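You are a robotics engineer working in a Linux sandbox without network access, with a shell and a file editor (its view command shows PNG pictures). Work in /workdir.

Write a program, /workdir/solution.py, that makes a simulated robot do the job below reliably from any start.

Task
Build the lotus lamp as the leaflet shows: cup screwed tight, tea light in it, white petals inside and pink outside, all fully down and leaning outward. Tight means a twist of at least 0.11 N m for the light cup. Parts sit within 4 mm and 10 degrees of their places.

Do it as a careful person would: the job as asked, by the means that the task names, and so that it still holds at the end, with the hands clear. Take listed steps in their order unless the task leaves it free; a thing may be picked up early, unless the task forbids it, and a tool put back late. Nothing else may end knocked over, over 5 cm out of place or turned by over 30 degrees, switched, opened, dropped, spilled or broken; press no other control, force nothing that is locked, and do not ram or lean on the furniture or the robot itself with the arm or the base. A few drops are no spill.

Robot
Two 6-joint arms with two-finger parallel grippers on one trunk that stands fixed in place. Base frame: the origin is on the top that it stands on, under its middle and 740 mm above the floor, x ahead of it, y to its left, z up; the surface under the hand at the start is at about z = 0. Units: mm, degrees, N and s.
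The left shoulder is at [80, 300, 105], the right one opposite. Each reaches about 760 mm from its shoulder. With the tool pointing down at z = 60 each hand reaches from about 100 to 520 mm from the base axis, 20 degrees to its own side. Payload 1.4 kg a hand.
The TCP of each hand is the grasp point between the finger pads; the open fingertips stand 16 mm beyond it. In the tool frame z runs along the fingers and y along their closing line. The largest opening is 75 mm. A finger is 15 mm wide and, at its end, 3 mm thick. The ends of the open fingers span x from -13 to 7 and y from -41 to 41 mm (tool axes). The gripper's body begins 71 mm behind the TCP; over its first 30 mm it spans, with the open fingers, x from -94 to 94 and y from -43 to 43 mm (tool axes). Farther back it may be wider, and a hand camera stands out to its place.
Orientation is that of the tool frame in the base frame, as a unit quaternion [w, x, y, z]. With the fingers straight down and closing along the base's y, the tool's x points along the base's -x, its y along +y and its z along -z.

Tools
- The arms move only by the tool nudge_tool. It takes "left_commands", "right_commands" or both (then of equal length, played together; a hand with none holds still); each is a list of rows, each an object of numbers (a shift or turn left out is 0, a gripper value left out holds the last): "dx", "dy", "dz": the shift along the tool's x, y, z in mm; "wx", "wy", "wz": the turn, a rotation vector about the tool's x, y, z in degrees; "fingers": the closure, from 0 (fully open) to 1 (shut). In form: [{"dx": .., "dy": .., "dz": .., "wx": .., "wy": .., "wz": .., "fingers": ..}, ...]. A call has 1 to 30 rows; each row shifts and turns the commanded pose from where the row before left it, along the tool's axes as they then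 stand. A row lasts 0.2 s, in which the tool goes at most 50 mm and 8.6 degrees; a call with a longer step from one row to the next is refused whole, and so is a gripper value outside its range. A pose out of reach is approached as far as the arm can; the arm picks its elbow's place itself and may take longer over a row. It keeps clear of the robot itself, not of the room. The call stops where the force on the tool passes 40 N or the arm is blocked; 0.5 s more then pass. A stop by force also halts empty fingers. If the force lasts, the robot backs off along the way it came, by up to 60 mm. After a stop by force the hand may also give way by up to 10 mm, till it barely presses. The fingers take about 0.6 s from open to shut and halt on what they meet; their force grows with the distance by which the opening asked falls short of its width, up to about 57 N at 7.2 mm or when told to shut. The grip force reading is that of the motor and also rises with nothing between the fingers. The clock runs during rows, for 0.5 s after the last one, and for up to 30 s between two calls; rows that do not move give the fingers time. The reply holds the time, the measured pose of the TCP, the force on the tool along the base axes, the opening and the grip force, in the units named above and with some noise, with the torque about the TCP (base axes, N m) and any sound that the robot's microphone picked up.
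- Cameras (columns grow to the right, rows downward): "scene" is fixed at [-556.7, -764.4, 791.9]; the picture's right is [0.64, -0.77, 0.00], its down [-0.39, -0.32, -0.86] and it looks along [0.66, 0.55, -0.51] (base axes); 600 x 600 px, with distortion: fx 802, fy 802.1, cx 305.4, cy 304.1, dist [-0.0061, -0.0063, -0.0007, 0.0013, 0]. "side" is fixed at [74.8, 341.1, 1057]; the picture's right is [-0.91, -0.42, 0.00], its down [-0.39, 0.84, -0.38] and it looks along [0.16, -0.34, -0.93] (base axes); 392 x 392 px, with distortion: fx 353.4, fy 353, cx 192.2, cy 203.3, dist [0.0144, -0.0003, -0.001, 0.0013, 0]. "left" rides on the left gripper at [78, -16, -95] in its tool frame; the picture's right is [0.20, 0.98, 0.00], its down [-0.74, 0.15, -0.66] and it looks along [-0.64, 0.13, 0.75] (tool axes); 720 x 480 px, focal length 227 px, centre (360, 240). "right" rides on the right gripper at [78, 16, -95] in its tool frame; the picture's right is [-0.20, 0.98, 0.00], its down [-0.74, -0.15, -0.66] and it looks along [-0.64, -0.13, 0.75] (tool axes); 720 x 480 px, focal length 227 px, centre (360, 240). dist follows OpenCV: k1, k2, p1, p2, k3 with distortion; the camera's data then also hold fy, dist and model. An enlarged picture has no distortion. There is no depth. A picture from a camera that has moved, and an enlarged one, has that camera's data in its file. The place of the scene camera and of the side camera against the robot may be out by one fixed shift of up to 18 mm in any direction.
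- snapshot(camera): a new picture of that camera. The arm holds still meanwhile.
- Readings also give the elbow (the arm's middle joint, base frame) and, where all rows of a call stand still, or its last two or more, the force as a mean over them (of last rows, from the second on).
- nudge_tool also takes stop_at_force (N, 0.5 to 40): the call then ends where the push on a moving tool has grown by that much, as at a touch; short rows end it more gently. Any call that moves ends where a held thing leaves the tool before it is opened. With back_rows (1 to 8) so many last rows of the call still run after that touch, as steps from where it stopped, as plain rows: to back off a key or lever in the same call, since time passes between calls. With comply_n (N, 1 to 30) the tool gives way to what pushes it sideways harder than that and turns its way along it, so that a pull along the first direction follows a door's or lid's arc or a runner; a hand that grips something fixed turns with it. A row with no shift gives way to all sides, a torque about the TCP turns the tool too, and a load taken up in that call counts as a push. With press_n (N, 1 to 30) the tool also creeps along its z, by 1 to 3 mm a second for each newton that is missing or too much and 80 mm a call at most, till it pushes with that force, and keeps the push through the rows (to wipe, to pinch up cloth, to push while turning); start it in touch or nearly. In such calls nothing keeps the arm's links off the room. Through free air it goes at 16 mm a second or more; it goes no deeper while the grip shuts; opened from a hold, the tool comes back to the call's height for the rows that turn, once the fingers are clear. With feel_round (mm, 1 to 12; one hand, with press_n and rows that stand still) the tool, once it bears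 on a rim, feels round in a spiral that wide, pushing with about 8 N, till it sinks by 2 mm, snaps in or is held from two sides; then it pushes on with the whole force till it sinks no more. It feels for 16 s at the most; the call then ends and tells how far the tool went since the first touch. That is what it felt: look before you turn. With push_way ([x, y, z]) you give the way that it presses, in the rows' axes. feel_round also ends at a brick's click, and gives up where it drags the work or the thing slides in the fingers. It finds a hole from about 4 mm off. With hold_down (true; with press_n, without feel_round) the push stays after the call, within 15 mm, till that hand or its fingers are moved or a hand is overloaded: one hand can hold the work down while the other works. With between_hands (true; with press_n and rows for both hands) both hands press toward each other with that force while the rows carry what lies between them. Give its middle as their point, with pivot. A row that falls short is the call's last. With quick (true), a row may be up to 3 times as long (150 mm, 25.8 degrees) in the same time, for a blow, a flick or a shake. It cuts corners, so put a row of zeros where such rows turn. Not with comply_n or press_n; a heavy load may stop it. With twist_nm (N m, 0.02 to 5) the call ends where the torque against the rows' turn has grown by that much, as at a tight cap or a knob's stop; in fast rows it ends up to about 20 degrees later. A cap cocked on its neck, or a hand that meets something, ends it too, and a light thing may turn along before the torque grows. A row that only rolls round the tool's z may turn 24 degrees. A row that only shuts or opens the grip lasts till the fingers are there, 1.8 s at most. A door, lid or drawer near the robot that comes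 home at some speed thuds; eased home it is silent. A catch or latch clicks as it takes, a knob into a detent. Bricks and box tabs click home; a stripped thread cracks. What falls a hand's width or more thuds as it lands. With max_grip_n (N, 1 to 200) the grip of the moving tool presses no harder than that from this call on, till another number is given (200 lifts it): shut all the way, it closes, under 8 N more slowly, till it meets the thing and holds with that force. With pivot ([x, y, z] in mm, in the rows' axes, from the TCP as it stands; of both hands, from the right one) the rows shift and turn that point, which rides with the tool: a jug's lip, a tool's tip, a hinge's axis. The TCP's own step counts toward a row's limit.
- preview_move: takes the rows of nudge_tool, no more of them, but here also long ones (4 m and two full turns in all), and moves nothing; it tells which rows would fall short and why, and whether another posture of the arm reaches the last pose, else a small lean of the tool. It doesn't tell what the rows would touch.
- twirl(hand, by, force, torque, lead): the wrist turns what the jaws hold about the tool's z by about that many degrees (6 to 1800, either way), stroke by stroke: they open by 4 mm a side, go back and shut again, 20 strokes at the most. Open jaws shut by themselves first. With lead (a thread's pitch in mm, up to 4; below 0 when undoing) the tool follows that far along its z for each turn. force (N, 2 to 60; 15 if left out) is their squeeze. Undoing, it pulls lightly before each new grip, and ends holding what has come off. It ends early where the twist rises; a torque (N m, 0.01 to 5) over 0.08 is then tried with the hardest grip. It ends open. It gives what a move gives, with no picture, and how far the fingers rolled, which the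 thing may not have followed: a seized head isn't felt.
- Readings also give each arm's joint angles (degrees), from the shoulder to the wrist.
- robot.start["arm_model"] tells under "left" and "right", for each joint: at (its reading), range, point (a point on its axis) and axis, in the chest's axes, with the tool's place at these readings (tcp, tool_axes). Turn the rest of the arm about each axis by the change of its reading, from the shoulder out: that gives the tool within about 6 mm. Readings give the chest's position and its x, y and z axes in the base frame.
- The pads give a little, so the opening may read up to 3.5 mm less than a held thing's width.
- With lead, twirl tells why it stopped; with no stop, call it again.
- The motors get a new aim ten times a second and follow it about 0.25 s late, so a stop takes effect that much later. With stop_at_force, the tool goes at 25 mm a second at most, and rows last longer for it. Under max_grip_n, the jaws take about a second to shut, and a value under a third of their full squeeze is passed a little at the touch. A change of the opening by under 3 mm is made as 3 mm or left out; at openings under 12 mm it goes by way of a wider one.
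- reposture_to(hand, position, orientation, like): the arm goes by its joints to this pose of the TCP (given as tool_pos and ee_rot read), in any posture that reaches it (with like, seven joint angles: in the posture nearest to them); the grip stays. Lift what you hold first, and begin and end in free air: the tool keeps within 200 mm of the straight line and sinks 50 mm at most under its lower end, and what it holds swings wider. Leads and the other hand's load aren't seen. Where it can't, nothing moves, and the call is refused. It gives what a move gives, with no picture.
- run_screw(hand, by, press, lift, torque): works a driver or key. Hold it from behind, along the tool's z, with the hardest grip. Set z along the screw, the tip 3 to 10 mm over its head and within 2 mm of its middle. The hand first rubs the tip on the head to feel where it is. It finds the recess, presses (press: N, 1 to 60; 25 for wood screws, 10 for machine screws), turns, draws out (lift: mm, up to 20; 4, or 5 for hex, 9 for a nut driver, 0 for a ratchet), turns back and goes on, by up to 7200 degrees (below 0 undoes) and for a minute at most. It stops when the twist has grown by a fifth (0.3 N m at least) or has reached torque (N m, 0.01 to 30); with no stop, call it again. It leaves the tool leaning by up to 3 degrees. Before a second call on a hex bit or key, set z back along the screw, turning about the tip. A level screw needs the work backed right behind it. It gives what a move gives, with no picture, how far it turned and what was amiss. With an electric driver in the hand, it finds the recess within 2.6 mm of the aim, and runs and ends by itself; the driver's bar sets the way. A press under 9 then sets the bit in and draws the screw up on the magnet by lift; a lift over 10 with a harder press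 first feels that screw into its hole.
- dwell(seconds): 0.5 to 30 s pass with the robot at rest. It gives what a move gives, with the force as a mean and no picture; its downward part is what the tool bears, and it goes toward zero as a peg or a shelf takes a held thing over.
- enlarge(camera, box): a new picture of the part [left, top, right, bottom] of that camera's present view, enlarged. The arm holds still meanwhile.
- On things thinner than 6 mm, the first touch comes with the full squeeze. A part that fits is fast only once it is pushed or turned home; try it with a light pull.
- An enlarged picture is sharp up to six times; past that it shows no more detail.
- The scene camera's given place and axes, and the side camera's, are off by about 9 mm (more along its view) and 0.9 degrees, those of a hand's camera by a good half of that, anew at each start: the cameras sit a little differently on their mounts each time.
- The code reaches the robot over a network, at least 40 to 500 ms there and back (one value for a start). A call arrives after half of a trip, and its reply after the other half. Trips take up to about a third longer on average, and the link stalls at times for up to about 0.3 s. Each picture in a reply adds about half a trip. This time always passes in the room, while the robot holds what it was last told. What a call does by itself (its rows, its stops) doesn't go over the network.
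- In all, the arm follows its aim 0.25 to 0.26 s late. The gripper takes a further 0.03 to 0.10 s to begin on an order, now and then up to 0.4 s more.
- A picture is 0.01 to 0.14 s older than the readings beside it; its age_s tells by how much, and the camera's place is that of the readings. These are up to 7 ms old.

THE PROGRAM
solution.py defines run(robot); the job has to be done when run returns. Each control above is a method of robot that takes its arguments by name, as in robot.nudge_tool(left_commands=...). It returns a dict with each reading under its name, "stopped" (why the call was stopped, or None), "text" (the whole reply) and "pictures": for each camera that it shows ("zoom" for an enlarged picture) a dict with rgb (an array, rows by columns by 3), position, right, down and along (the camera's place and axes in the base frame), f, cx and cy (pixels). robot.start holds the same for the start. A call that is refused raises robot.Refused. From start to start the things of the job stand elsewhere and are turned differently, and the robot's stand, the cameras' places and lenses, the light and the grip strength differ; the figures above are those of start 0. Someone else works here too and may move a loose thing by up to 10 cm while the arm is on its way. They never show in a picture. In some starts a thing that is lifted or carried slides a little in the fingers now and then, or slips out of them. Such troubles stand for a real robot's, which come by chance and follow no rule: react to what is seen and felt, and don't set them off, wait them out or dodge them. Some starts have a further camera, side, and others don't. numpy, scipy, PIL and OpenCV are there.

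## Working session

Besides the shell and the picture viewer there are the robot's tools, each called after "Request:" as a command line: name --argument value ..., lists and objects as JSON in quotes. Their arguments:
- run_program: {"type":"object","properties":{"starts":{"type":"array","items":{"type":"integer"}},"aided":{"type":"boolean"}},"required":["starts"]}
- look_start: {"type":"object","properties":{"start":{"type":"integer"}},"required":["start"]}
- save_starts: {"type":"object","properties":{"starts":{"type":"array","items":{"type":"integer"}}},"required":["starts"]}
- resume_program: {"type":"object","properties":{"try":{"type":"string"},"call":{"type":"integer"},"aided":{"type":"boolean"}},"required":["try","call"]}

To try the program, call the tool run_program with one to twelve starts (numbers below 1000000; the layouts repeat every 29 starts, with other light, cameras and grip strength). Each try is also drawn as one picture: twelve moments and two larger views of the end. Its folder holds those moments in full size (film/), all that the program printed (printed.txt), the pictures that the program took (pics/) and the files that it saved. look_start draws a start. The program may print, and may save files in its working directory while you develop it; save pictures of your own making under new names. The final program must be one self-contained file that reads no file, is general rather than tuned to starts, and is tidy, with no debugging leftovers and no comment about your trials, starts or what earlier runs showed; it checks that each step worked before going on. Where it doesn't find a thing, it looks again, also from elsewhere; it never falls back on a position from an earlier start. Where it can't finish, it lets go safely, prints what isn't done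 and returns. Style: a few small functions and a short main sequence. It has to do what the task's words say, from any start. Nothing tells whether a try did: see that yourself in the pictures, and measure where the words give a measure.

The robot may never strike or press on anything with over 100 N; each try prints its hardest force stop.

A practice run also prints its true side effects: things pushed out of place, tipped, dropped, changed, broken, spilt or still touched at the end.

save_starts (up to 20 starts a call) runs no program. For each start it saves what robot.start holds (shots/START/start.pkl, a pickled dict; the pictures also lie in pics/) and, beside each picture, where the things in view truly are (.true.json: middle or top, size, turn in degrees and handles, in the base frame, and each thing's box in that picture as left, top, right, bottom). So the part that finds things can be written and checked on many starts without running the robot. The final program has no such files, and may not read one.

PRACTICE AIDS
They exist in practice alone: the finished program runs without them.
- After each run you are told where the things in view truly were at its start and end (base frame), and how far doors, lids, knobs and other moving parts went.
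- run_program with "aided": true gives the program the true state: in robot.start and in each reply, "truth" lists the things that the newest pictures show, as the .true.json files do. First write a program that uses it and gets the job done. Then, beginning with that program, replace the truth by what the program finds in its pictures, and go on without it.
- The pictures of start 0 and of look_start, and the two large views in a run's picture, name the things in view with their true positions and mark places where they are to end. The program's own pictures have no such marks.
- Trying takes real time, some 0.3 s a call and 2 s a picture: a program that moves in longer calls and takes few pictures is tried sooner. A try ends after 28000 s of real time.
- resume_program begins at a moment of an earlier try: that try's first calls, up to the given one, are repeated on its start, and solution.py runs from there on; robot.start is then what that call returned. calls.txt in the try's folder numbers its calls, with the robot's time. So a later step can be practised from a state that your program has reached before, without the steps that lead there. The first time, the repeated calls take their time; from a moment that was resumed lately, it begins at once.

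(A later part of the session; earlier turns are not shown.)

Request:
run_program --starts '[192,193,194,195,196,197,198,199,200,201,202,203]'

```text
start 192: the program ran to its end; ended at 1455 s after 714 calls; force stops 0; side effects: none; picture: runs/055_start192/film.png
truly, at the start (base frame, mm): lotus base middle [397.0, -1.0, 32.0], turned -87.0 degrees; lotus petal middle [175.0, 321.0, 4.0], turned -2.0 degrees; lotus petal middle [392.0, 446.0, 4.0], turned -51.0 degrees; lotus petal middle [192.0, 143.0, 4.0], turned -176.0 degrees; lotus petal middle [463.0, 327.0, 5.0], turned -169.0 degrees; lotus petal middle [432.0, 193.0, 23.0], turned 81.0 degrees; lotus petal middle [549.0, -224.0, 11.0], turned -110.0 degrees; lotus petal middle [178.0, -81.0, 11.0], turned 58.0 degrees; lotus petal middle [77.0, -92.0, 11.0], turned -7.0 degrees; lotus petal middle [502.0, -341.0, 11.0], turned 11.0 degrees; lotus petal middle [369.0, -368.0, 11.0], turned 108.0 degrees; battery tea light middle [261.0, -30.0, 23.0], turned -94.0 degrees; light cup middle [210.0, 42.0, 14.0], turned 39.0 degrees; petal rack middle [352.0, 227.0, 14.0], turned -90.0 degrees; petal rack middle [347.0, -225.0, 14.0], turned -90.0 degrees; tail feather middle [407.0, -457.0, 10.0], turned -2.0 degrees
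truly, at the end (base frame, mm): lotus base middle [393.0, -3.0, 32.0], turned -92.0 degrees; lotus petal middle [321.0, -52.0, 62.0], turned 124.0 degrees; lotus petal middle [479.0, -6.0, 62.0], turned -92.0 degrees; lotus petal middle [422.0, 78.0, 62.0], turned -20.0 degrees; lotus petal middle [324.0, 49.0, 62.0], turned 52.0 degrees; lotus petal middle [417.0, -86.0, 62.0], turned -164.0 degrees; lotus petal middle [376.0, -49.0, 79.0], turned 160.0 degrees; lotus petal middle [379.0, 44.0, 79.0], turned 16.0 degrees; lotus petal middle [344.0, -1.0, 79.0], turned 88.0 degrees; lotus petal middle [433.0, 25.0, 79.0], turned -55.0 degrees; lotus petal middle [431.0, -32.0, 80.0], turned -128.0 degrees; battery tea light middle [393.0, -4.0, 92.0], turned -88.0 degrees; light cup middle [393.0, -3.0, 67.0], turned -148.0 degrees; tail feather middle [262.0, -458.0, 10.0], turned 0.0 degrees; tail feather middle [335.0, -457.0, 10.0], turned 1.0 degrees; tail feather middle [407.0, -457.0, 10.0], turned -2.0 degrees
The lamp is built.

start 193: the program ran to its end; ended at 1532 s after 705 calls; force stops 0; side effects: none; picture: runs/055_start193/film.png
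truly, at the start (base frame, mm): lotus base middle [381.0, -1.0, 32.0], turned -94.0 degrees; lotus petal middle [169.0, 405.0, 4.0], turned 93.0 degrees; lotus petal middle [308.0, 225.0, 48.0], turned -90.0 degrees; lotus petal middle [108.0, 153.0, 4.0], turned -141.0 degrees; lotus petal middle [295.0, 394.0, 4.0], turned 70.0 degrees; lotus petal middle [483.0, 182.0, 4.0], turned 52.0 degrees; lotus petal middle [147.0, -121.0, 11.0], turned -101.0 degrees; lotus petal middle [353.0, -352.0, 11.0], turned 75.0 degrees; lotus petal middle [179.0, -299.0, 11.0], turned -143.0 degrees; lotus petal middle [475.0, -275.0, 11.0], turned 180.0 degrees; lotus petal middle [213.0, -174.0, 11.0], turned -138.0 degrees; battery tea light middle [239.0, -12.0, 23.0], turned 130.0 degrees; light cup middle [222.0, 61.0, 14.0], turned 93.0 degrees; petal rack middle [347.0, 225.0, 14.0], turned -90.0 degrees; petal rack middle [347.0, -225.0, 14.0], turned -90.0 degrees; tail feather middle [407.0, -457.0, 10.0], turned -2.0 degrees
truly, at the end (base frame, mm): lotus base middle [382.0, 1.0, 32.0], turned -96.0 degrees; lotus petal middle [467.0, -6.0, 62.0], turned -96.0 degrees; lotus petal middle [417.0, 80.0, 62.0], turned -24.0 degrees; lotus petal middle [318.0, 59.0, 62.0], turned 48.0 degrees; lotus petal middle [401.0, -82.0, 62.0], turned -168.0 degrees; lotus petal middle [307.0, -42.0, 62.0], turned 120.0 degrees; lotus petal middle [424.0, 27.0, 79.0], turned -60.0 degrees; lotus petal middle [333.0, 6.0, 79.0], turned 84.0 degrees; lotus petal middle [418.0, -31.0, 79.0], turned -132.0 degrees; lotus petal middle [363.0, -44.0, 79.0], turned 156.0 degrees; lotus petal middle [371.0, 49.0, 79.0], turned 12.0 degrees; battery tea light middle [382.0, 2.0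, 92.0], turned -18.0 degrees; light cup middle [382.0, 1.0, 67.0], turned 123.0 degrees; tail feather middle [262.0, -458.0, 10.0], turned 0.0 degrees; tail feather middle [335.0, -457.0, 10.0], turned 1.0 degrees; tail feather middle [407.0, -457.0, 10.0], turned -2.0 degrees
The lamp is built.

start 194: the program ran to its end; ended at 1742 s after 763 calls; force stops 0; side effects: none; picture: runs/055_start194/film.png
truly, at the start (base frame, mm): lotus base middle [411.0, 10.0, 32.0], turned -96.0 degrees; lotus petal middle [333.0, 383.0, 4.0], turned 119.0 degrees; lotus petal middle [166.0, 289.0, 4.0], turned 85.0 degrees; lotus petal middle [186.0, 68.0, 4.0], turned -110.0 degrees; lotus petal middle [216.0, 389.0, 4.0], turned 126.0 degrees; lotus petal middle [567.0, 261.0, 4.0], turned -147.0 degrees; lotus petal middle [507.0, -160.0, 11.0], turned 110.0 degrees; lotus petal middle [186.0, -358.0, 11.0], turned -164.0 degrees; lotus petal middle [390.0, -367.0, 11.0], turned 84.0 degrees; lotus petal middle [224.0, -42.0, 11.0], turned 101.0 degrees; lotus petal middle [177.0, -190.0, 11.0], turned -101.0 degrees; battery tea light middle [252.0, 72.0, 23.0], turned 44.0 degrees; light cup middle [201.0, 173.0, 14.0], turned -126.0 degrees; petal rack middle [347.0, -225.0, 14.0], turned -90.0 degrees; petal rack middle [347.0, 225.0, 14.0], turned -90.0 degrees; tail feather middle [407.0, -457.0, 10.0], turned -2.0 degrees
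truly, at the end (base frame, mm): lotus base middle [411.0, 10.0, 32.0], turned -96.0 degrees; lotus petal middle [429.0, -75.0, 62.0], turned -168.0 degrees; lotus petal middle [347.0, 67.0, 62.0], turned 48.0 degrees; lotus petal middle [446.0, 88.0, 62.0], turned -24.0 degrees; lotus petal middle [336.0, -33.0, 62.0], turned 120.0 degrees; lotus petal middle [496.0, 0.0, 62.0], turned -96.0 degrees; lotus petal middle [362.0, 15.0, 79.0], turned 84.0 degrees; lotus petal middle [390.0, -35.0, 79.0], turned 156.0 degrees; lotus petal middle [401.0, 58.0, 79.0], turned 12.0 degrees; lotus petal middle [453.0, 34.0, 79.0], turned -60.0 degrees; lotus petal middle [447.0, -23.0, 79.0], turned -132.0 degrees; battery tea light middle [412.0, 10.0, 92.0], turned 163.0 degrees; light cup middle [411.0, 10.0, 67.0], turned 83.0 degrees; tail feather middle [262.0, -458.0, 10.0], turned 0.0 degrees; tail feather middle [335.0, -457.0, 10.0], turned 1.0 degrees; tail feather middle [407.0, -457.0, 10.0], turned -2.0 degrees
Trouble: the fingers missed the pink petal
The lamp is built.

start 195: the program ran to its end; ended at 1812 s after 856 calls; force stops 0; side effects: none; picture: runs/055_start195/film.png
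truly, at the start (base frame, mm): lotus base middle [392.0, 200.0, 32.0], turned -90.0 degrees; lotus petal middle [321.0, 581.0, 4.0], turned 109.0 degrees; lotus petal middle [168.0, 369.0, 4.0], turned 53.0 degrees; lotus petal middle [177.0, 486.0, 4.0], turned -139.0 degrees; lotus petal middle [614.0, 483.0, 4.0], turned -83.0 degrees; lotus petal middle [487.0, 350.0, 4.0], turned -103.0 degrees; lotus petal middle [111.0, 128.0, 11.0], turned 97.0 degrees; lotus petal middle [289.0, -152.0, 11.0], turned 92.0 degrees; lotus petal middle [548.0, -129.0, 4.0], turned -155.0 degrees; lotus petal middle [161.0, 241.0, 11.0], turned 77.0 degrees; lotus petal middle [202.0, -13.0, 11.0], turned -12.0 degrees; battery tea light middle [206.0, 159.0, 23.0], turned 180.0 degrees; light cup middle [497.0, 24.0, 14.0], turned 125.0 degrees; tail feather middle [407.0, -257.0, 10.0], turned -2.0 degrees; tail feather middle [335.0, -257.0, 10.0], turned 1.0 degrees; tail feather middle [482.0, -257.0, 10.0], turned 2.0 degrees
truly, at the end (base frame, mm): lotus base middle [392.0, 201.0, 32.0], turned -91.0 degrees; lotus petal middle [418.0, 119.0, 62.0], turned -163.0 degrees; lotus petal middle [478.0, 201.0, 62.0], turned -91.0 degrees; lotus petal middle [322.0, 152.0, 62.0], turned 125.0 degrees; lotus petal middle [324.0, 252.0, 62.0], turned 53.0 degrees; lotus petal middle [421.0, 282.0, 62.0], turned -19.0 degrees; lotus petal middle [433.0, 229.0, 79.0], turned -55.0 degrees; lotus petal middle [430.0, 172.0, 80.0], turned -127.0 degrees; lotus petal middle [377.0, 155.0, 79.0], turned 161.0 degrees; lotus petal middle [378.0, 248.0, 79.0], turned 17.0 degrees; lotus petal middle [344.0, 201.0, 79.0], turned 89.0 degrees; battery tea light middle [392.0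, 200.0, 92.0], turned -38.0 degrees; light cup middle [392.0, 201.0, 67.0], turned 0.0 degrees; empty peacock plaque middle [364.0, -520.0, 20.0], turned -90.0 degrees; petal rack middle [347.0, 425.0, 14.0], turned -90.0 degrees; plaque jig middle [364.0, -520.0, 9.0], turned -90.0 degrees
Trouble: the pink petal slipped out of the fingers
Trouble: the fingers missed the pink petal
The lamp is built.

start 196: the program ran to its end; ended at 1601 s after 853 calls; force stops 0; side effects: none; picture: runs/055_start196/film.png
truly, at the start (base frame, mm): lotus base middle [403.0, -9.0, 32.0], turned -84.0 degrees; lotus petal middle [335.0, 378.0, 4.0], turned -114.0 degrees; lotus petal middle [308.0, 225.0, 48.0], turned -90.0 degrees; lotus petal middle [489.0, 184.0, 4.0], turned 10.0 degrees; lotus petal middle [548.0, 325.0, 4.0], turned -120.0 degrees; lotus petal middle [198.0, 293.0, 4.0], turned -99.0 degrees; lotus petal middle [142.0, 122.0, 11.0], turned 40.0 degrees; lotus petal middle [483.0, -222.0, 11.0], turned -3.0 degrees; lotus petal middle [84.0, -127.0, 11.0], turned -75.0 degrees; lotus petal middle [363.0, -380.0, 13.0], turned -75.0 degrees; lotus petal middle [307.0, -395.0, 13.0], turned 109.0 degrees; battery tea light middle [212.0, -3.0, 23.0], turned -30.0 degrees; light cup middle [137.0, -20.0, 14.0], turned -141.0 degrees; petal rack middle [338.0, -244.0, 14.0], turned -96.0 degrees; petal rack middle [347.0, 225.0, 14.0], turned -90.0 degrees; tail feather middle [407.0, -457.0, 10.0], turned -2.0 degrees
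truly, at the end (base frame, mm): lotus base middle [399.0, -5.0, 32.0], turned -89.0 degrees; lotus petal middle [427.0, -87.0, 62.0], turned -161.0 degrees; lotus petal middle [425.0, 77.0, 62.0], turned -17.0 degrees; lotus petal middle [330.0, -56.0, 62.0], turned 127.0 degrees; lotus petal middle [485.0, -5.0, 62.0], turned -89.0 degrees; lotus petal middle [329.0, 44.0, 62.0], turned 55.0 degrees; lotus petal middle [439.0, 23.0, 79.0], turned -53.0 degrees; lotus petal middle [438.0, -33.0, 80.0], turned -125.0 degrees; lotus petal middle [383.0, 41.0, 79.0], turned 19.0 degrees; lotus petal middle [350.0, -6.0, 79.0], turned 91.0 degrees; lotus petal middle [385.0, -52.0, 79.0], turned 163.0 degrees; battery tea light middle [400.0, -6.0, 92.0], turned -66.0 degrees; light cup middle [399.0, -5.0, 67.0], turned 140.0 degrees; tail feather middle [260.0, -459.0, 10.0], turned 3.0 degrees; tail feather middle [335.0, -457.0, 10.0], turned 1.0 degrees; tail feather middle [407.0, -457.0, 10.0], turned -2.0 degrees
Trouble: the tea light cannot be seated as it is held
Trouble: the fingers missed the pink petal
The lamp is built.

start 197: the program ran to its end; ended at 1719 s after 738 calls; force stops 0; side effects: none; picture: runs/055_start197/film.png
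truly, at the start (base frame, mm): lotus base middle [395.0, 210.0, 32.0], turned -94.0 degrees; lotus petal middle [185.0, 458.0, 4.0], turned -9.0 degrees; lotus petal middle [493.0, 390.0, 4.0], turned -171.0 degrees; lotus petal middle [258.0, 315.0, 21.0], turned -2.0 degrees; lotus petal middle [495.0, 535.0, 4.0], turned 117.0 degrees; lotus petal middle [388.0, 607.0, 4.0], turned -46.0 degrees; lotus petal middle [176.0, -192.0, 11.0], turned 29.0 degrees; lotus petal middle [463.0, -92.0, 11.0], turned -178.0 degrees; lotus petal middle [500.0, 34.0, 4.0], turned -68.0 degrees; lotus petal middle [413.0, 17.0, 53.0], turned -90.0 degrees; lotus petal middle [187.0, -55.0, 11.0], turned -131.0 degrees; battery tea light middle [208.0, 218.0, 23.0], turned -57.0 degrees; light cup middle [250.0, 147.0, 14.0], turned 159.0 degrees; tail feather middle [407.0, -257.0, 10.0], turned -2.0 degrees; tail feather middle [335.0, -257.0, 10.0], turned 1.0 degrees; tail feather middle [482.0, -257.0, 10.0], turned 2.0 degrees
truly, at the end (base frame, mm): lotus base middle [397.0, 211.0, 32.0], turned -97.0 degrees; lotus petal middle [321.0, 170.0, 62.0], turned 119.0 degrees; lotus petal middle [334.0, 270.0, 62.0], turned 47.0 degrees; lotus petal middle [482.0, 199.0, 62.0], turned -97.0 degrees; lotus petal middle [434.0, 289.0, 62.0], turned -25.0 degrees; lotus petal middle [412.0, 126.0, 62.0], turned -169.0 degrees; lotus petal middle [439.0, 234.0, 79.0], turned -61.0 degrees; lotus petal middle [388.0, 259.0, 79.0], turned 11.0 degrees; lotus petal middle [375.0, 167.0, 79.0], turned 155.0 degrees; lotus petal middle [432.0, 177.0, 79.0], turned -133.0 degrees; lotus petal middle [348.0, 218.0, 79.0], turned 83.0 degrees; battery tea light middle [396.0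, 211.0, 92.0], turned 18.0 degrees; light cup middle [397.0, 211.0, 67.0], turned -126.0 degrees; empty peacock plaque middle [364.0, -520.0, 20.0], turned -90.0 degrees; petal rack middle [347.0, 425.0, 14.0], turned -90.0 degrees; plaque jig middle [364.0, -520.0, 9.0], turned -90.0 degrees
Trouble: the white petal slipped out of the fingers
The lamp is built.

start 198: the program ran to its end; ended at 1824 s after 908 calls; force stops 0; side effects: none; picture: runs/055_start198/film.png
truly, at the start (base frame, mm): lotus base middle [384.0, -96.0, 32.0], turned -93.0 degrees; lotus petal middle [314.0, 310.0, 4.0], turned -60.0 degrees; lotus petal middle [130.0, 164.0, 4.0], turned 42.0 degrees; lotus petal middle [111.0, -55.0, 4.0], turned 87.0 degrees; lotus petal middle [520.0, 249.0, 4.0], turned 56.0 degrees; lotus petal middle [499.0, 135.0, 4.0], turned -63.0 degrees; lotus petal middle [523.0, -125.0, 11.0], turned -174.0 degrees; lotus petal middle [171.0, -277.0, 11.0], turned 118.0 degrees; lotus petal middle [402.0, -474.0, 4.0], turned -88.0 degrees; lotus petal middle [507.0, -266.0, 11.0], turned -168.0 degrees; lotus petal middle [151.0, -154.0, 11.0], turned 27.0 degrees; battery tea light middle [237.0, -76.0, 23.0], turned -118.0 degrees; light cup middle [176.0, 56.0, 14.0], turned 14.0 degrees; petal rack middle [359.0, -340.0, 14.0], turned -90.0 degrees; petal rack middle [336.0, 136.0, 14.0], turned -90.0 degrees; tail feather middle [407.0, -557.0, 10.0], turned -2.0 degrees
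truly, at the end (base frame, mm): lotus base middle [384.0, -96.0, 32.0], turned -94.0 degrees; lotus petal middle [470.0, -102.0, 62.0], turned -94.0 degrees; lotus petal middle [406.0, -179.0, 62.0], turned -166.0 degrees; lotus petal middle [415.0, -16.0, 62.0], turned -22.0 degrees; lotus petal middle [318.0, -41.0, 62.0], turned 51.0 degrees; lotus petal middle [311.0, -142.0, 62.0], turned 122.0 degrees; lotus petal middle [335.0, -93.0, 79.0], turned 86.0 degrees; lotus petal middle [422.0, -127.0, 79.0], turned -130.0 degrees; lotus petal middle [372.0, -49.0, 79.0], turned 14.0 degrees; lotus petal middle [366.0, -141.0, 79.0], turned 158.0 degrees; lotus petal middle [425.0, -70.0, 79.0], turned -58.0 degrees; battery tea light middle [385.0, -95.0, 92.0], turned 6.0 degrees; light cup middle [384.0, -96.0, 67.0], turned -175.0 degrees; tail feather middle [262.0, -558.0, 10.0], turned 0.0 degrees; tail feather middle [335.0, -557.0, 10.0], turned 1.0 degrees; long minute hand middle [179.0, 588.0, 5.0], turned -84.0 degrees
Trouble: the fingers missed the white petal
Trouble: the white petal is not where it was
Trouble: the fingers missed the white petal
Trouble: the fingers missed the pink petal
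The lamp is built.

start 199: the program ran to its end; ended at 1604 s after 696 calls; force stops 0; side effects: none; picture: runs/055_start199/film.png
truly, at the start (base frame, mm): lotus base middle [380.0, 107.0, 32.0], turned -98.0 degrees; lotus petal middle [527.0, 372.0, 4.0], turned -74.0 degrees; lotus petal middle [206.0, 139.0, 4.0], turned -95.0 degrees; lotus petal middle [308.0, 249.0, 48.0], turned -90.0 degrees; lotus petal middle [197.0, 418.0, 4.0], turned -99.0 degrees; lotus petal middle [473.0, 491.0, 4.0], turned -13.0 degrees; lotus petal middle [487.0, -178.0, 4.0], turned -8.0 degrees; lotus petal middle [107.0, -40.0, 11.0], turned 139.0 degrees; lotus petal middle [392.0, -251.0, 11.0], turned 71.0 degrees; lotus petal middle [139.0, -174.0, 11.0], turned -140.0 degrees; lotus petal middle [220.0, -174.0, 11.0], turned 37.0 degrees; battery tea light middle [500.0, -72.0, 23.0], turned 139.0 degrees; light cup middle [148.0, 225.0, 14.0], turned -80.0 degrees; petal rack middle [347.0, 325.0, 14.0], turned -90.0 degrees; tail feather middle [407.0, -357.0, 10.0], turned -2.0 degrees; tail feather middle [335.0, -357.0, 10.0], turned 1.0 degrees
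truly, at the end (base frame, mm): lotus base middle [380.0, 107.0, 32.0], turned -100.0 degrees; lotus petal middle [392.0, 22.0, 62.0], turned -172.0 degrees; lotus petal middle [320.0, 168.0, 62.0], turned 44.0 degrees; lotus petal middle [464.0, 91.0, 62.0], turned -100.0 degrees; lotus petal middle [419.0, 183.0, 62.0], turned -28.0 degrees; lotus petal middle [302.0, 69.0, 62.0], turned 116.0 degrees; lotus petal middle [424.0, 128.0, 79.0], turned -64.0 degrees; lotus petal middle [357.0, 64.0, 79.0], turned 152.0 degrees; lotus petal middle [332.0, 116.0, 79.0], turned 80.0 degrees; lotus petal middle [373.0, 155.0, 79.0], turned 8.0 degrees; lotus petal middle [414.0, 72.0, 79.0], turned -136.0 degrees; battery tea light middle [379.0, 107.0, 92.0], turned 166.0 degrees; light cup middle [380.0, 107.0, 67.0], turned -6.0 degrees; tail feather middle [262.0, -358.0, 10.0], turned 0.0 degrees; tail feather middle [335.0, -357.0, 10.0], turned 1.0 degrees; empty peacock plaque middle [364.0, -620.0, 20.0], turned -90.0 degrees
The lamp is built.

start 200: the program ran to its end; ended at 1357 s after 679 calls; force stops 0; side effects: none; picture: runs/055_start200/film.png
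truly, at the start (base frame, mm): lotus base middle [404.0, -82.0, 32.0], turned -87.0 degrees; lotus petal middle [285.0, 291.0, 4.0], turned 84.0 degrees; lotus petal middle [124.0, 181.0, 4.0], turned 91.0 degrees; lotus petal middle [149.0, -135.0, 4.0], turned -9.0 degrees; lotus petal middle [483.0, 220.0, 4.0], turned 128.0 degrees; lotus petal middle [487.0, 55.0, 4.0], turned -104.0 degrees; lotus petal middle [254.0, -190.0, 11.0], turned 152.0 degrees; lotus petal middle [189.0, -308.0, 11.0], turned 85.0 degrees; lotus petal middle [364.0, -468.0, 11.0], turned -97.0 degrees; lotus petal middle [513.0, -291.0, 11.0], turned 20.0 degrees; lotus petal middle [250.0, -470.0, 11.0], turned 152.0 degrees; battery tea light middle [269.0, -92.0, 23.0], turned 16.0 degrees; light cup middle [170.0, 78.0, 14.0], turned -105.0 degrees; petal rack middle [347.0, -325.0, 14.0], turned -90.0 degrees; petal rack middle [347.0, 125.0, 14.0], turned -90.0 degrees; tail feather middle [407.0, -557.0, 10.0], turned -2.0 degrees
truly, at the end (base frame, mm): lotus base middle [404.0, -82.0, 32.0], turned -87.0 degrees; lotus petal middle [434.0, -163.0, 62.0], turned -159.0 degrees; lotus petal middle [337.0, -136.0, 62.0], turned 129.0 degrees; lotus petal middle [490.0, -77.0, 62.0], turned -87.0 degrees; lotus petal middle [332.0, -35.0, 62.0], turned 57.0 degrees; lotus petal middle [427.0, 1.0, 62.0], turned -15.0 degrees; lotus petal middle [442.0, -51.0, 79.0], turned -51.0 degrees; lotus petal middle [355.0, -84.0, 79.0], turned 93.0 degrees; lotus petal middle [392.0, -129.0, 79.0], turned 165.0 degrees; lotus petal middle [387.0, -36.0, 79.0], turned 21.0 degrees; lotus petal middle [445.0, -109.0, 79.0], turned -123.0 degrees; battery tea light middle [403.0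, -82.0, 92.0], turned -152.0 degrees; light cup middle [404.0, -82.0, 67.0], turned -136.0 degrees; tail feather middle [262.0, -558.0, 10.0], turned 0.0 degrees; tail feather middle [335.0, -557.0, 10.0], turned 1.0 degrees; long minute hand middle [179.0, 588.0, 5.0], turned -84.0 degrees
The lamp is built.

start 201: the program ran to its end; ended at 1389 s after 746 calls; force stops 0; side effects: none; picture: runs/055_start201/film.png
truly, at the start (base frame, mm): lotus base middle [392.0, 0.0, 32.0], turned -90.0 degrees; lotus petal middle [198.0, 2.0, 4.0], turned 110.0 degrees; lotus petal middle [231.0, 149.0, 19.0], turned -94.0 degrees; lotus petal middle [132.0, 195.0, 4.0], turned -4.0 degrees; lotus petal middle [482.0, 177.0, 4.0], turned 49.0 degrees; lotus petal middle [277.0, 341.0, 20.0], turned 150.0 degrees; lotus petal middle [125.0, 98.0, 11.0], turned 86.0 degrees; lotus petal middle [183.0, -361.0, 11.0], turned 95.0 degrees; lotus petal middle [214.0, -238.0, 11.0], turned 7.0 degrees; lotus petal middle [512.0, -173.0, 11.0], turned 176.0 degrees; lotus petal middle [502.0, -320.0, 11.0], turned -7.0 degrees; battery tea light middle [164.0, -205.0, 23.0], turned -100.0 degrees; light cup middle [212.0, -84.0, 14.0], turned 82.0 degrees; petal rack middle [347.0, -225.0, 14.0], turned -90.0 degrees; petal rack middle [347.0, 225.0, 14.0], turned -90.0 degrees; tail feather middle [407.0, -457.0, 10.0], turned -2.0 degrees
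truly, at the end (base frame, mm): lotus base middle [393.0, -1.0, 32.0], turned -92.0 degrees; lotus petal middle [422.0, 80.0, 62.0], turned -20.0 degrees; lotus petal middle [479.0, -4.0, 62.0], turned -92.0 degrees; lotus petal middle [325.0, 52.0, 62.0], turned 52.0 degrees; lotus petal middle [322.0, -49.0, 62.0], turned 124.0 degrees; lotus petal middle [416.0, -84.0, 62.0], turned -164.0 degrees; lotus petal middle [380.0, 46.0, 79.0], turned 16.0 degrees; lotus petal middle [434.0, 26.0, 79.0], turned -56.0 degrees; lotus petal middle [432.0, -31.0, 79.0], turned -128.0 degrees; lotus petal middle [344.0, 1.0, 79.0], turned 88.0 degrees; lotus petal middle [376.0, -47.0, 79.0], turned 160.0 degrees; battery tea light middle [393.0, -1.0, 92.0], turned 86.0 degrees; light cup middle [393.0, -1.0, 67.0], turned 44.0 degrees; tail feather middle [262.0, -458.0, 10.0], turned 0.0 degrees; tail feather middle [335.0, -457.0, 10.0], turned 1.0 degrees; tail feather middle [407.0, -457.0, 10.0], turned -2.0 degrees
Trouble: the pink petal is not where it was
The lamp is built.

start 202: the program ran to its end; ended at 1427 s after 750 calls; force stops 0; side effects: none; picture: runs/055_start202/film.png
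truly, at the start (base frame, mm): lotus base middle [391.0, 19.0, 32.0], turned 1.0 degrees; lotus petal middle [412.0, 451.0, 4.0], turned -44.0 degrees; lotus petal middle [261.0, 253.0, 24.0], turned -60.0 degrees; lotus petal middle [176.0, 115.0, 4.0], turned -84.0 degrees; lotus petal middle [486.0, 159.0, 4.0], turned 90.0 degrees; lotus petal middle [529.0, 272.0, 4.0], turned -71.0 degrees; lotus petal middle [501.0, -136.0, 11.0], turned 112.0 degrees; lotus petal middle [216.0, -244.0, 4.0], turned 138.0 degrees; lotus petal middle [236.0, -345.0, 11.0], turned -121.0 degrees; lotus petal middle [226.0, -124.0, 11.0], turned -174.0 degrees; lotus petal middle [499.0, -209.0, 11.0], turned 176.0 degrees; battery tea light middle [225.0, 24.0, 23.0], turned -14.0 degrees; light cup middle [144.0, -184.0, 14.0], turned -57.0 degrees; petal rack middle [347.0, -225.0, 14.0], turned -90.0 degrees; petal rack middle [340.0, 231.0, 14.0], turned -90.0 degrees; tail feather middle [407.0, -457.0, 10.0], turned -2.0 degrees
truly, at the end (base frame, mm): lotus base middle [394.0, 20.0, 32.0], turned -3.0 degrees; lotus petal middle [441.0, -52.0, 62.0], turned -147.0 degrees; lotus petal middle [340.0, -46.0, 62.0], turned 141.0 degrees; lotus petal middle [400.0, 106.0, 62.0], turned -3.0 degrees; lotus petal middle [477.0, 43.0, 62.0], turned -75.0 degrees; lotus petal middle [314.0, 51.0, 62.0], turned 69.0 degrees; lotus petal middle [368.0, 62.0, 79.0], turned 33.0 degrees; lotus petal middle [347.0, 8.0, 79.0], turned 105.0 degrees; lotus petal middle [392.0, -28.0, 79.0], turned 177.0 degrees; lotus petal middle [440.0, 2.0, 79.0], turned -111.0 degrees; lotus petal middle [426.0, 58.0, 79.0], turned -39.0 degrees; battery tea light middle [395.0, 20.0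, 92.0], turned 9.0 degrees; light cup middle [394.0, 20.0, 67.0], turned -124.0 degrees; tail feather middle [262.0, -458.0, 10.0], turned 0.0 degrees; tail feather middle [335.0, -457.0, 10.0], turned 1.0 degrees; tail feather middle [407.0, -457.0, 10.0], turned -2.0 degrees
The lamp is built.

start 203: the program ran to its end; ended at 1749 s after 787 calls; force stops 0; side effects: none; picture: runs/055_start203/film.png
truly, at the start (base frame, mm): lotus base middle [387.0, 7.0, 32.0], turned 94.0 degrees; lotus petal middle [273.0, 288.0, 24.0], turned -112.0 degrees; lotus petal middle [301.0, 412.0, 4.0], turned 36.0 degrees; lotus petal middle [165.0, -50.0, 4.0], turned -142.0 degrees; lotus petal middle [499.0, 151.0, 4.0], turned 177.0 degrees; lotus petal middle [349.0, 134.0, 23.0], turned -2.0 degrees; lotus petal middle [531.0, -272.0, 4.0], turned -66.0 degrees; lotus petal middle [104.0, -152.0, 11.0], turned 57.0 degrees; lotus petal middle [401.0, -358.0, 11.0], turned -80.0 degrees; lotus petal middle [206.0, -285.0, 4.0], turned 92.0 degrees; lotus petal middle [206.0, -148.0, 11.0], turned -162.0 degrees; battery tea light middle [248.0, 9.0, 23.0], turned -107.0 degrees; light cup middle [195.0, 187.0, 14.0], turned -120.0 degrees; petal rack middle [347.0, 225.0, 14.0], turned -90.0 degrees; petal rack middle [347.0, -225.0, 14.0], turned -90.0 degrees; tail feather middle [407.0, -457.0, 10.0], turned -2.0 degrees
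truly, at the end (base frame, mm): lotus base middle [386.0, 6.0, 32.0], turned 93.0 degrees; lotus petal middle [356.0, 87.0, 62.0], turned 21.0 degrees; lotus petal middle [458.0, -41.0, 62.0], turned -123.0 degrees; lotus petal middle [363.0, -77.0, 62.0], turned 165.0 degrees; lotus petal middle [301.0, 3.0, 62.0], turned 93.0 degrees; lotus petal middle [454.0, 60.0, 62.0], turned -51.0 degrees; lotus petal middle [400.0, 53.0, 79.0], turned -15.0 degrees; lotus petal middle [404.0, -40.0, 79.0], turned -159.0 degrees; lotus petal middle [346.0, 33.0, 79.0], turned 57.0 degrees; lotus petal middle [348.0, -24.0, 79.0], turned 129.0 degrees; lotus petal middle [435.0, 8.0, 80.0], turned -87.0 degrees; battery tea light middle [387.0, 7.0, 92.0], turned 31.0 degrees; light cup middle [386.0, 6.0, 67.0], turned -117.0 degrees; tail feather middle [262.0, -458.0, 10.0], turned 0.0 degrees; tail feather middle [335.0, -457.0, 10.0], turned 1.0 degrees; tail feather middle [407.0, -457.0, 10.0], turned -2.0 degrees
Trouble: the fingers missed the white petal
The lamp is built.
```

```bash
cd /workdir; cmp solution.py runs/055_start203/solution.py && cmp solution.py runs/053_start168/solution.py && echo same file; grep -n "^import\|^from\|open(\|sys\." solution.py; cat runs/05[345]_*/printed.txt | sed -E 's/white petal|pink petal|tea light|cup/PART/' | sort | uniq -c | sort -rn; grep -l "missed" runs/05[345]_*/printed.txt | wc -l; grep -l "Trouble" runs/05[345]_*/printed.txt | wc -l; grep "slipped\|not seen in" runs/05[345]_*/printed.txt
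python3 - <<'EOF'
import glob,cv2,numpy as np
ims=[]
for s in range(180,204):
    f=sorted(glob.glob(f'runs/05[45]_start{s}/pics/*.png'),key=lambda f:int(f.split('/')[-1].split('_')[0]))
    im=cv2.resize(cv2.imread(f[-1]),(300,200)); cv2.putText(im,str(s),(5,22),0,.7,(0,255,255),2); ims.append(im)
cv2.imwrite('dev/v.png',np.vstack([np.hstack(ims[i:i+6]) for i in (0,6,12,18)]))
EOF
```

```text
same file
8:import functools
9:import heapq
10:import itertools
11:import operator
12:from dataclasses import dataclass, replace
14:import cv2
15:import numpy as np
16:from scipy import ndimage
17:from scipy.linalg import block_diag
18:from scipy.optimize import least_squares
19:from scipy.spatial import cKDTree
20:from scipy.spatial.distance import cdist
21:from scipy.spatial.transform import Rotation
     36 The lamp is built.
     19 Trouble: the fingers missed the PART
      4 Trouble: the PART slipped out of the fingers
      4 Trouble: the PART is not where it was
      3 Trouble: the PART cannot be seated as it is held
      2 Trouble: the left arm does not get to its goal
      2 Trouble: the base is not where it was
      1 Trouble: the fingers met something on their way to the PART
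      1 Trouble: the PART is not seen in the hand
      1 Trouble: the PART has been moved
      1 Trouble: no PART can be picked up as it lies
15
24
runs/053_start174/printed.txt:Trouble: the cup slipped out of the fingers
runs/053_start177/printed.txt:Trouble: the white petal slipped out of the fingers
runs/054_start189/printed.txt:Trouble: the pink petal is not seen in the hand
runs/055_start195/printed.txt:Trouble: the pink petal slipped out of the fingers
runs/055_start197/printed.txt:Trouble: the white petal slipped out of the fingers
```

View /workdir/dev/v.png

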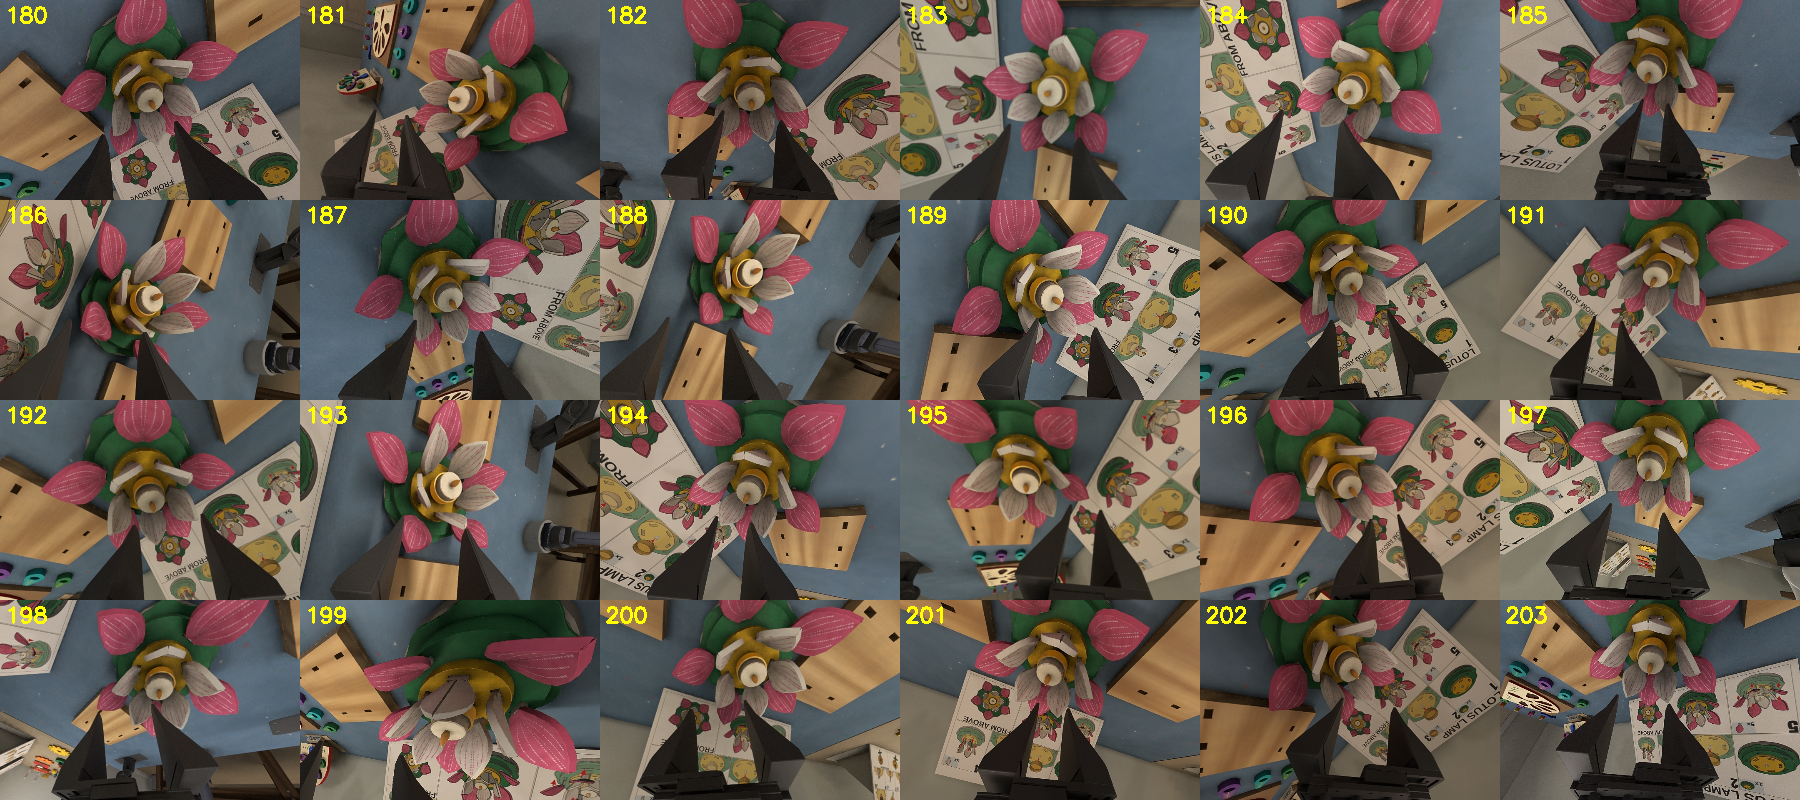

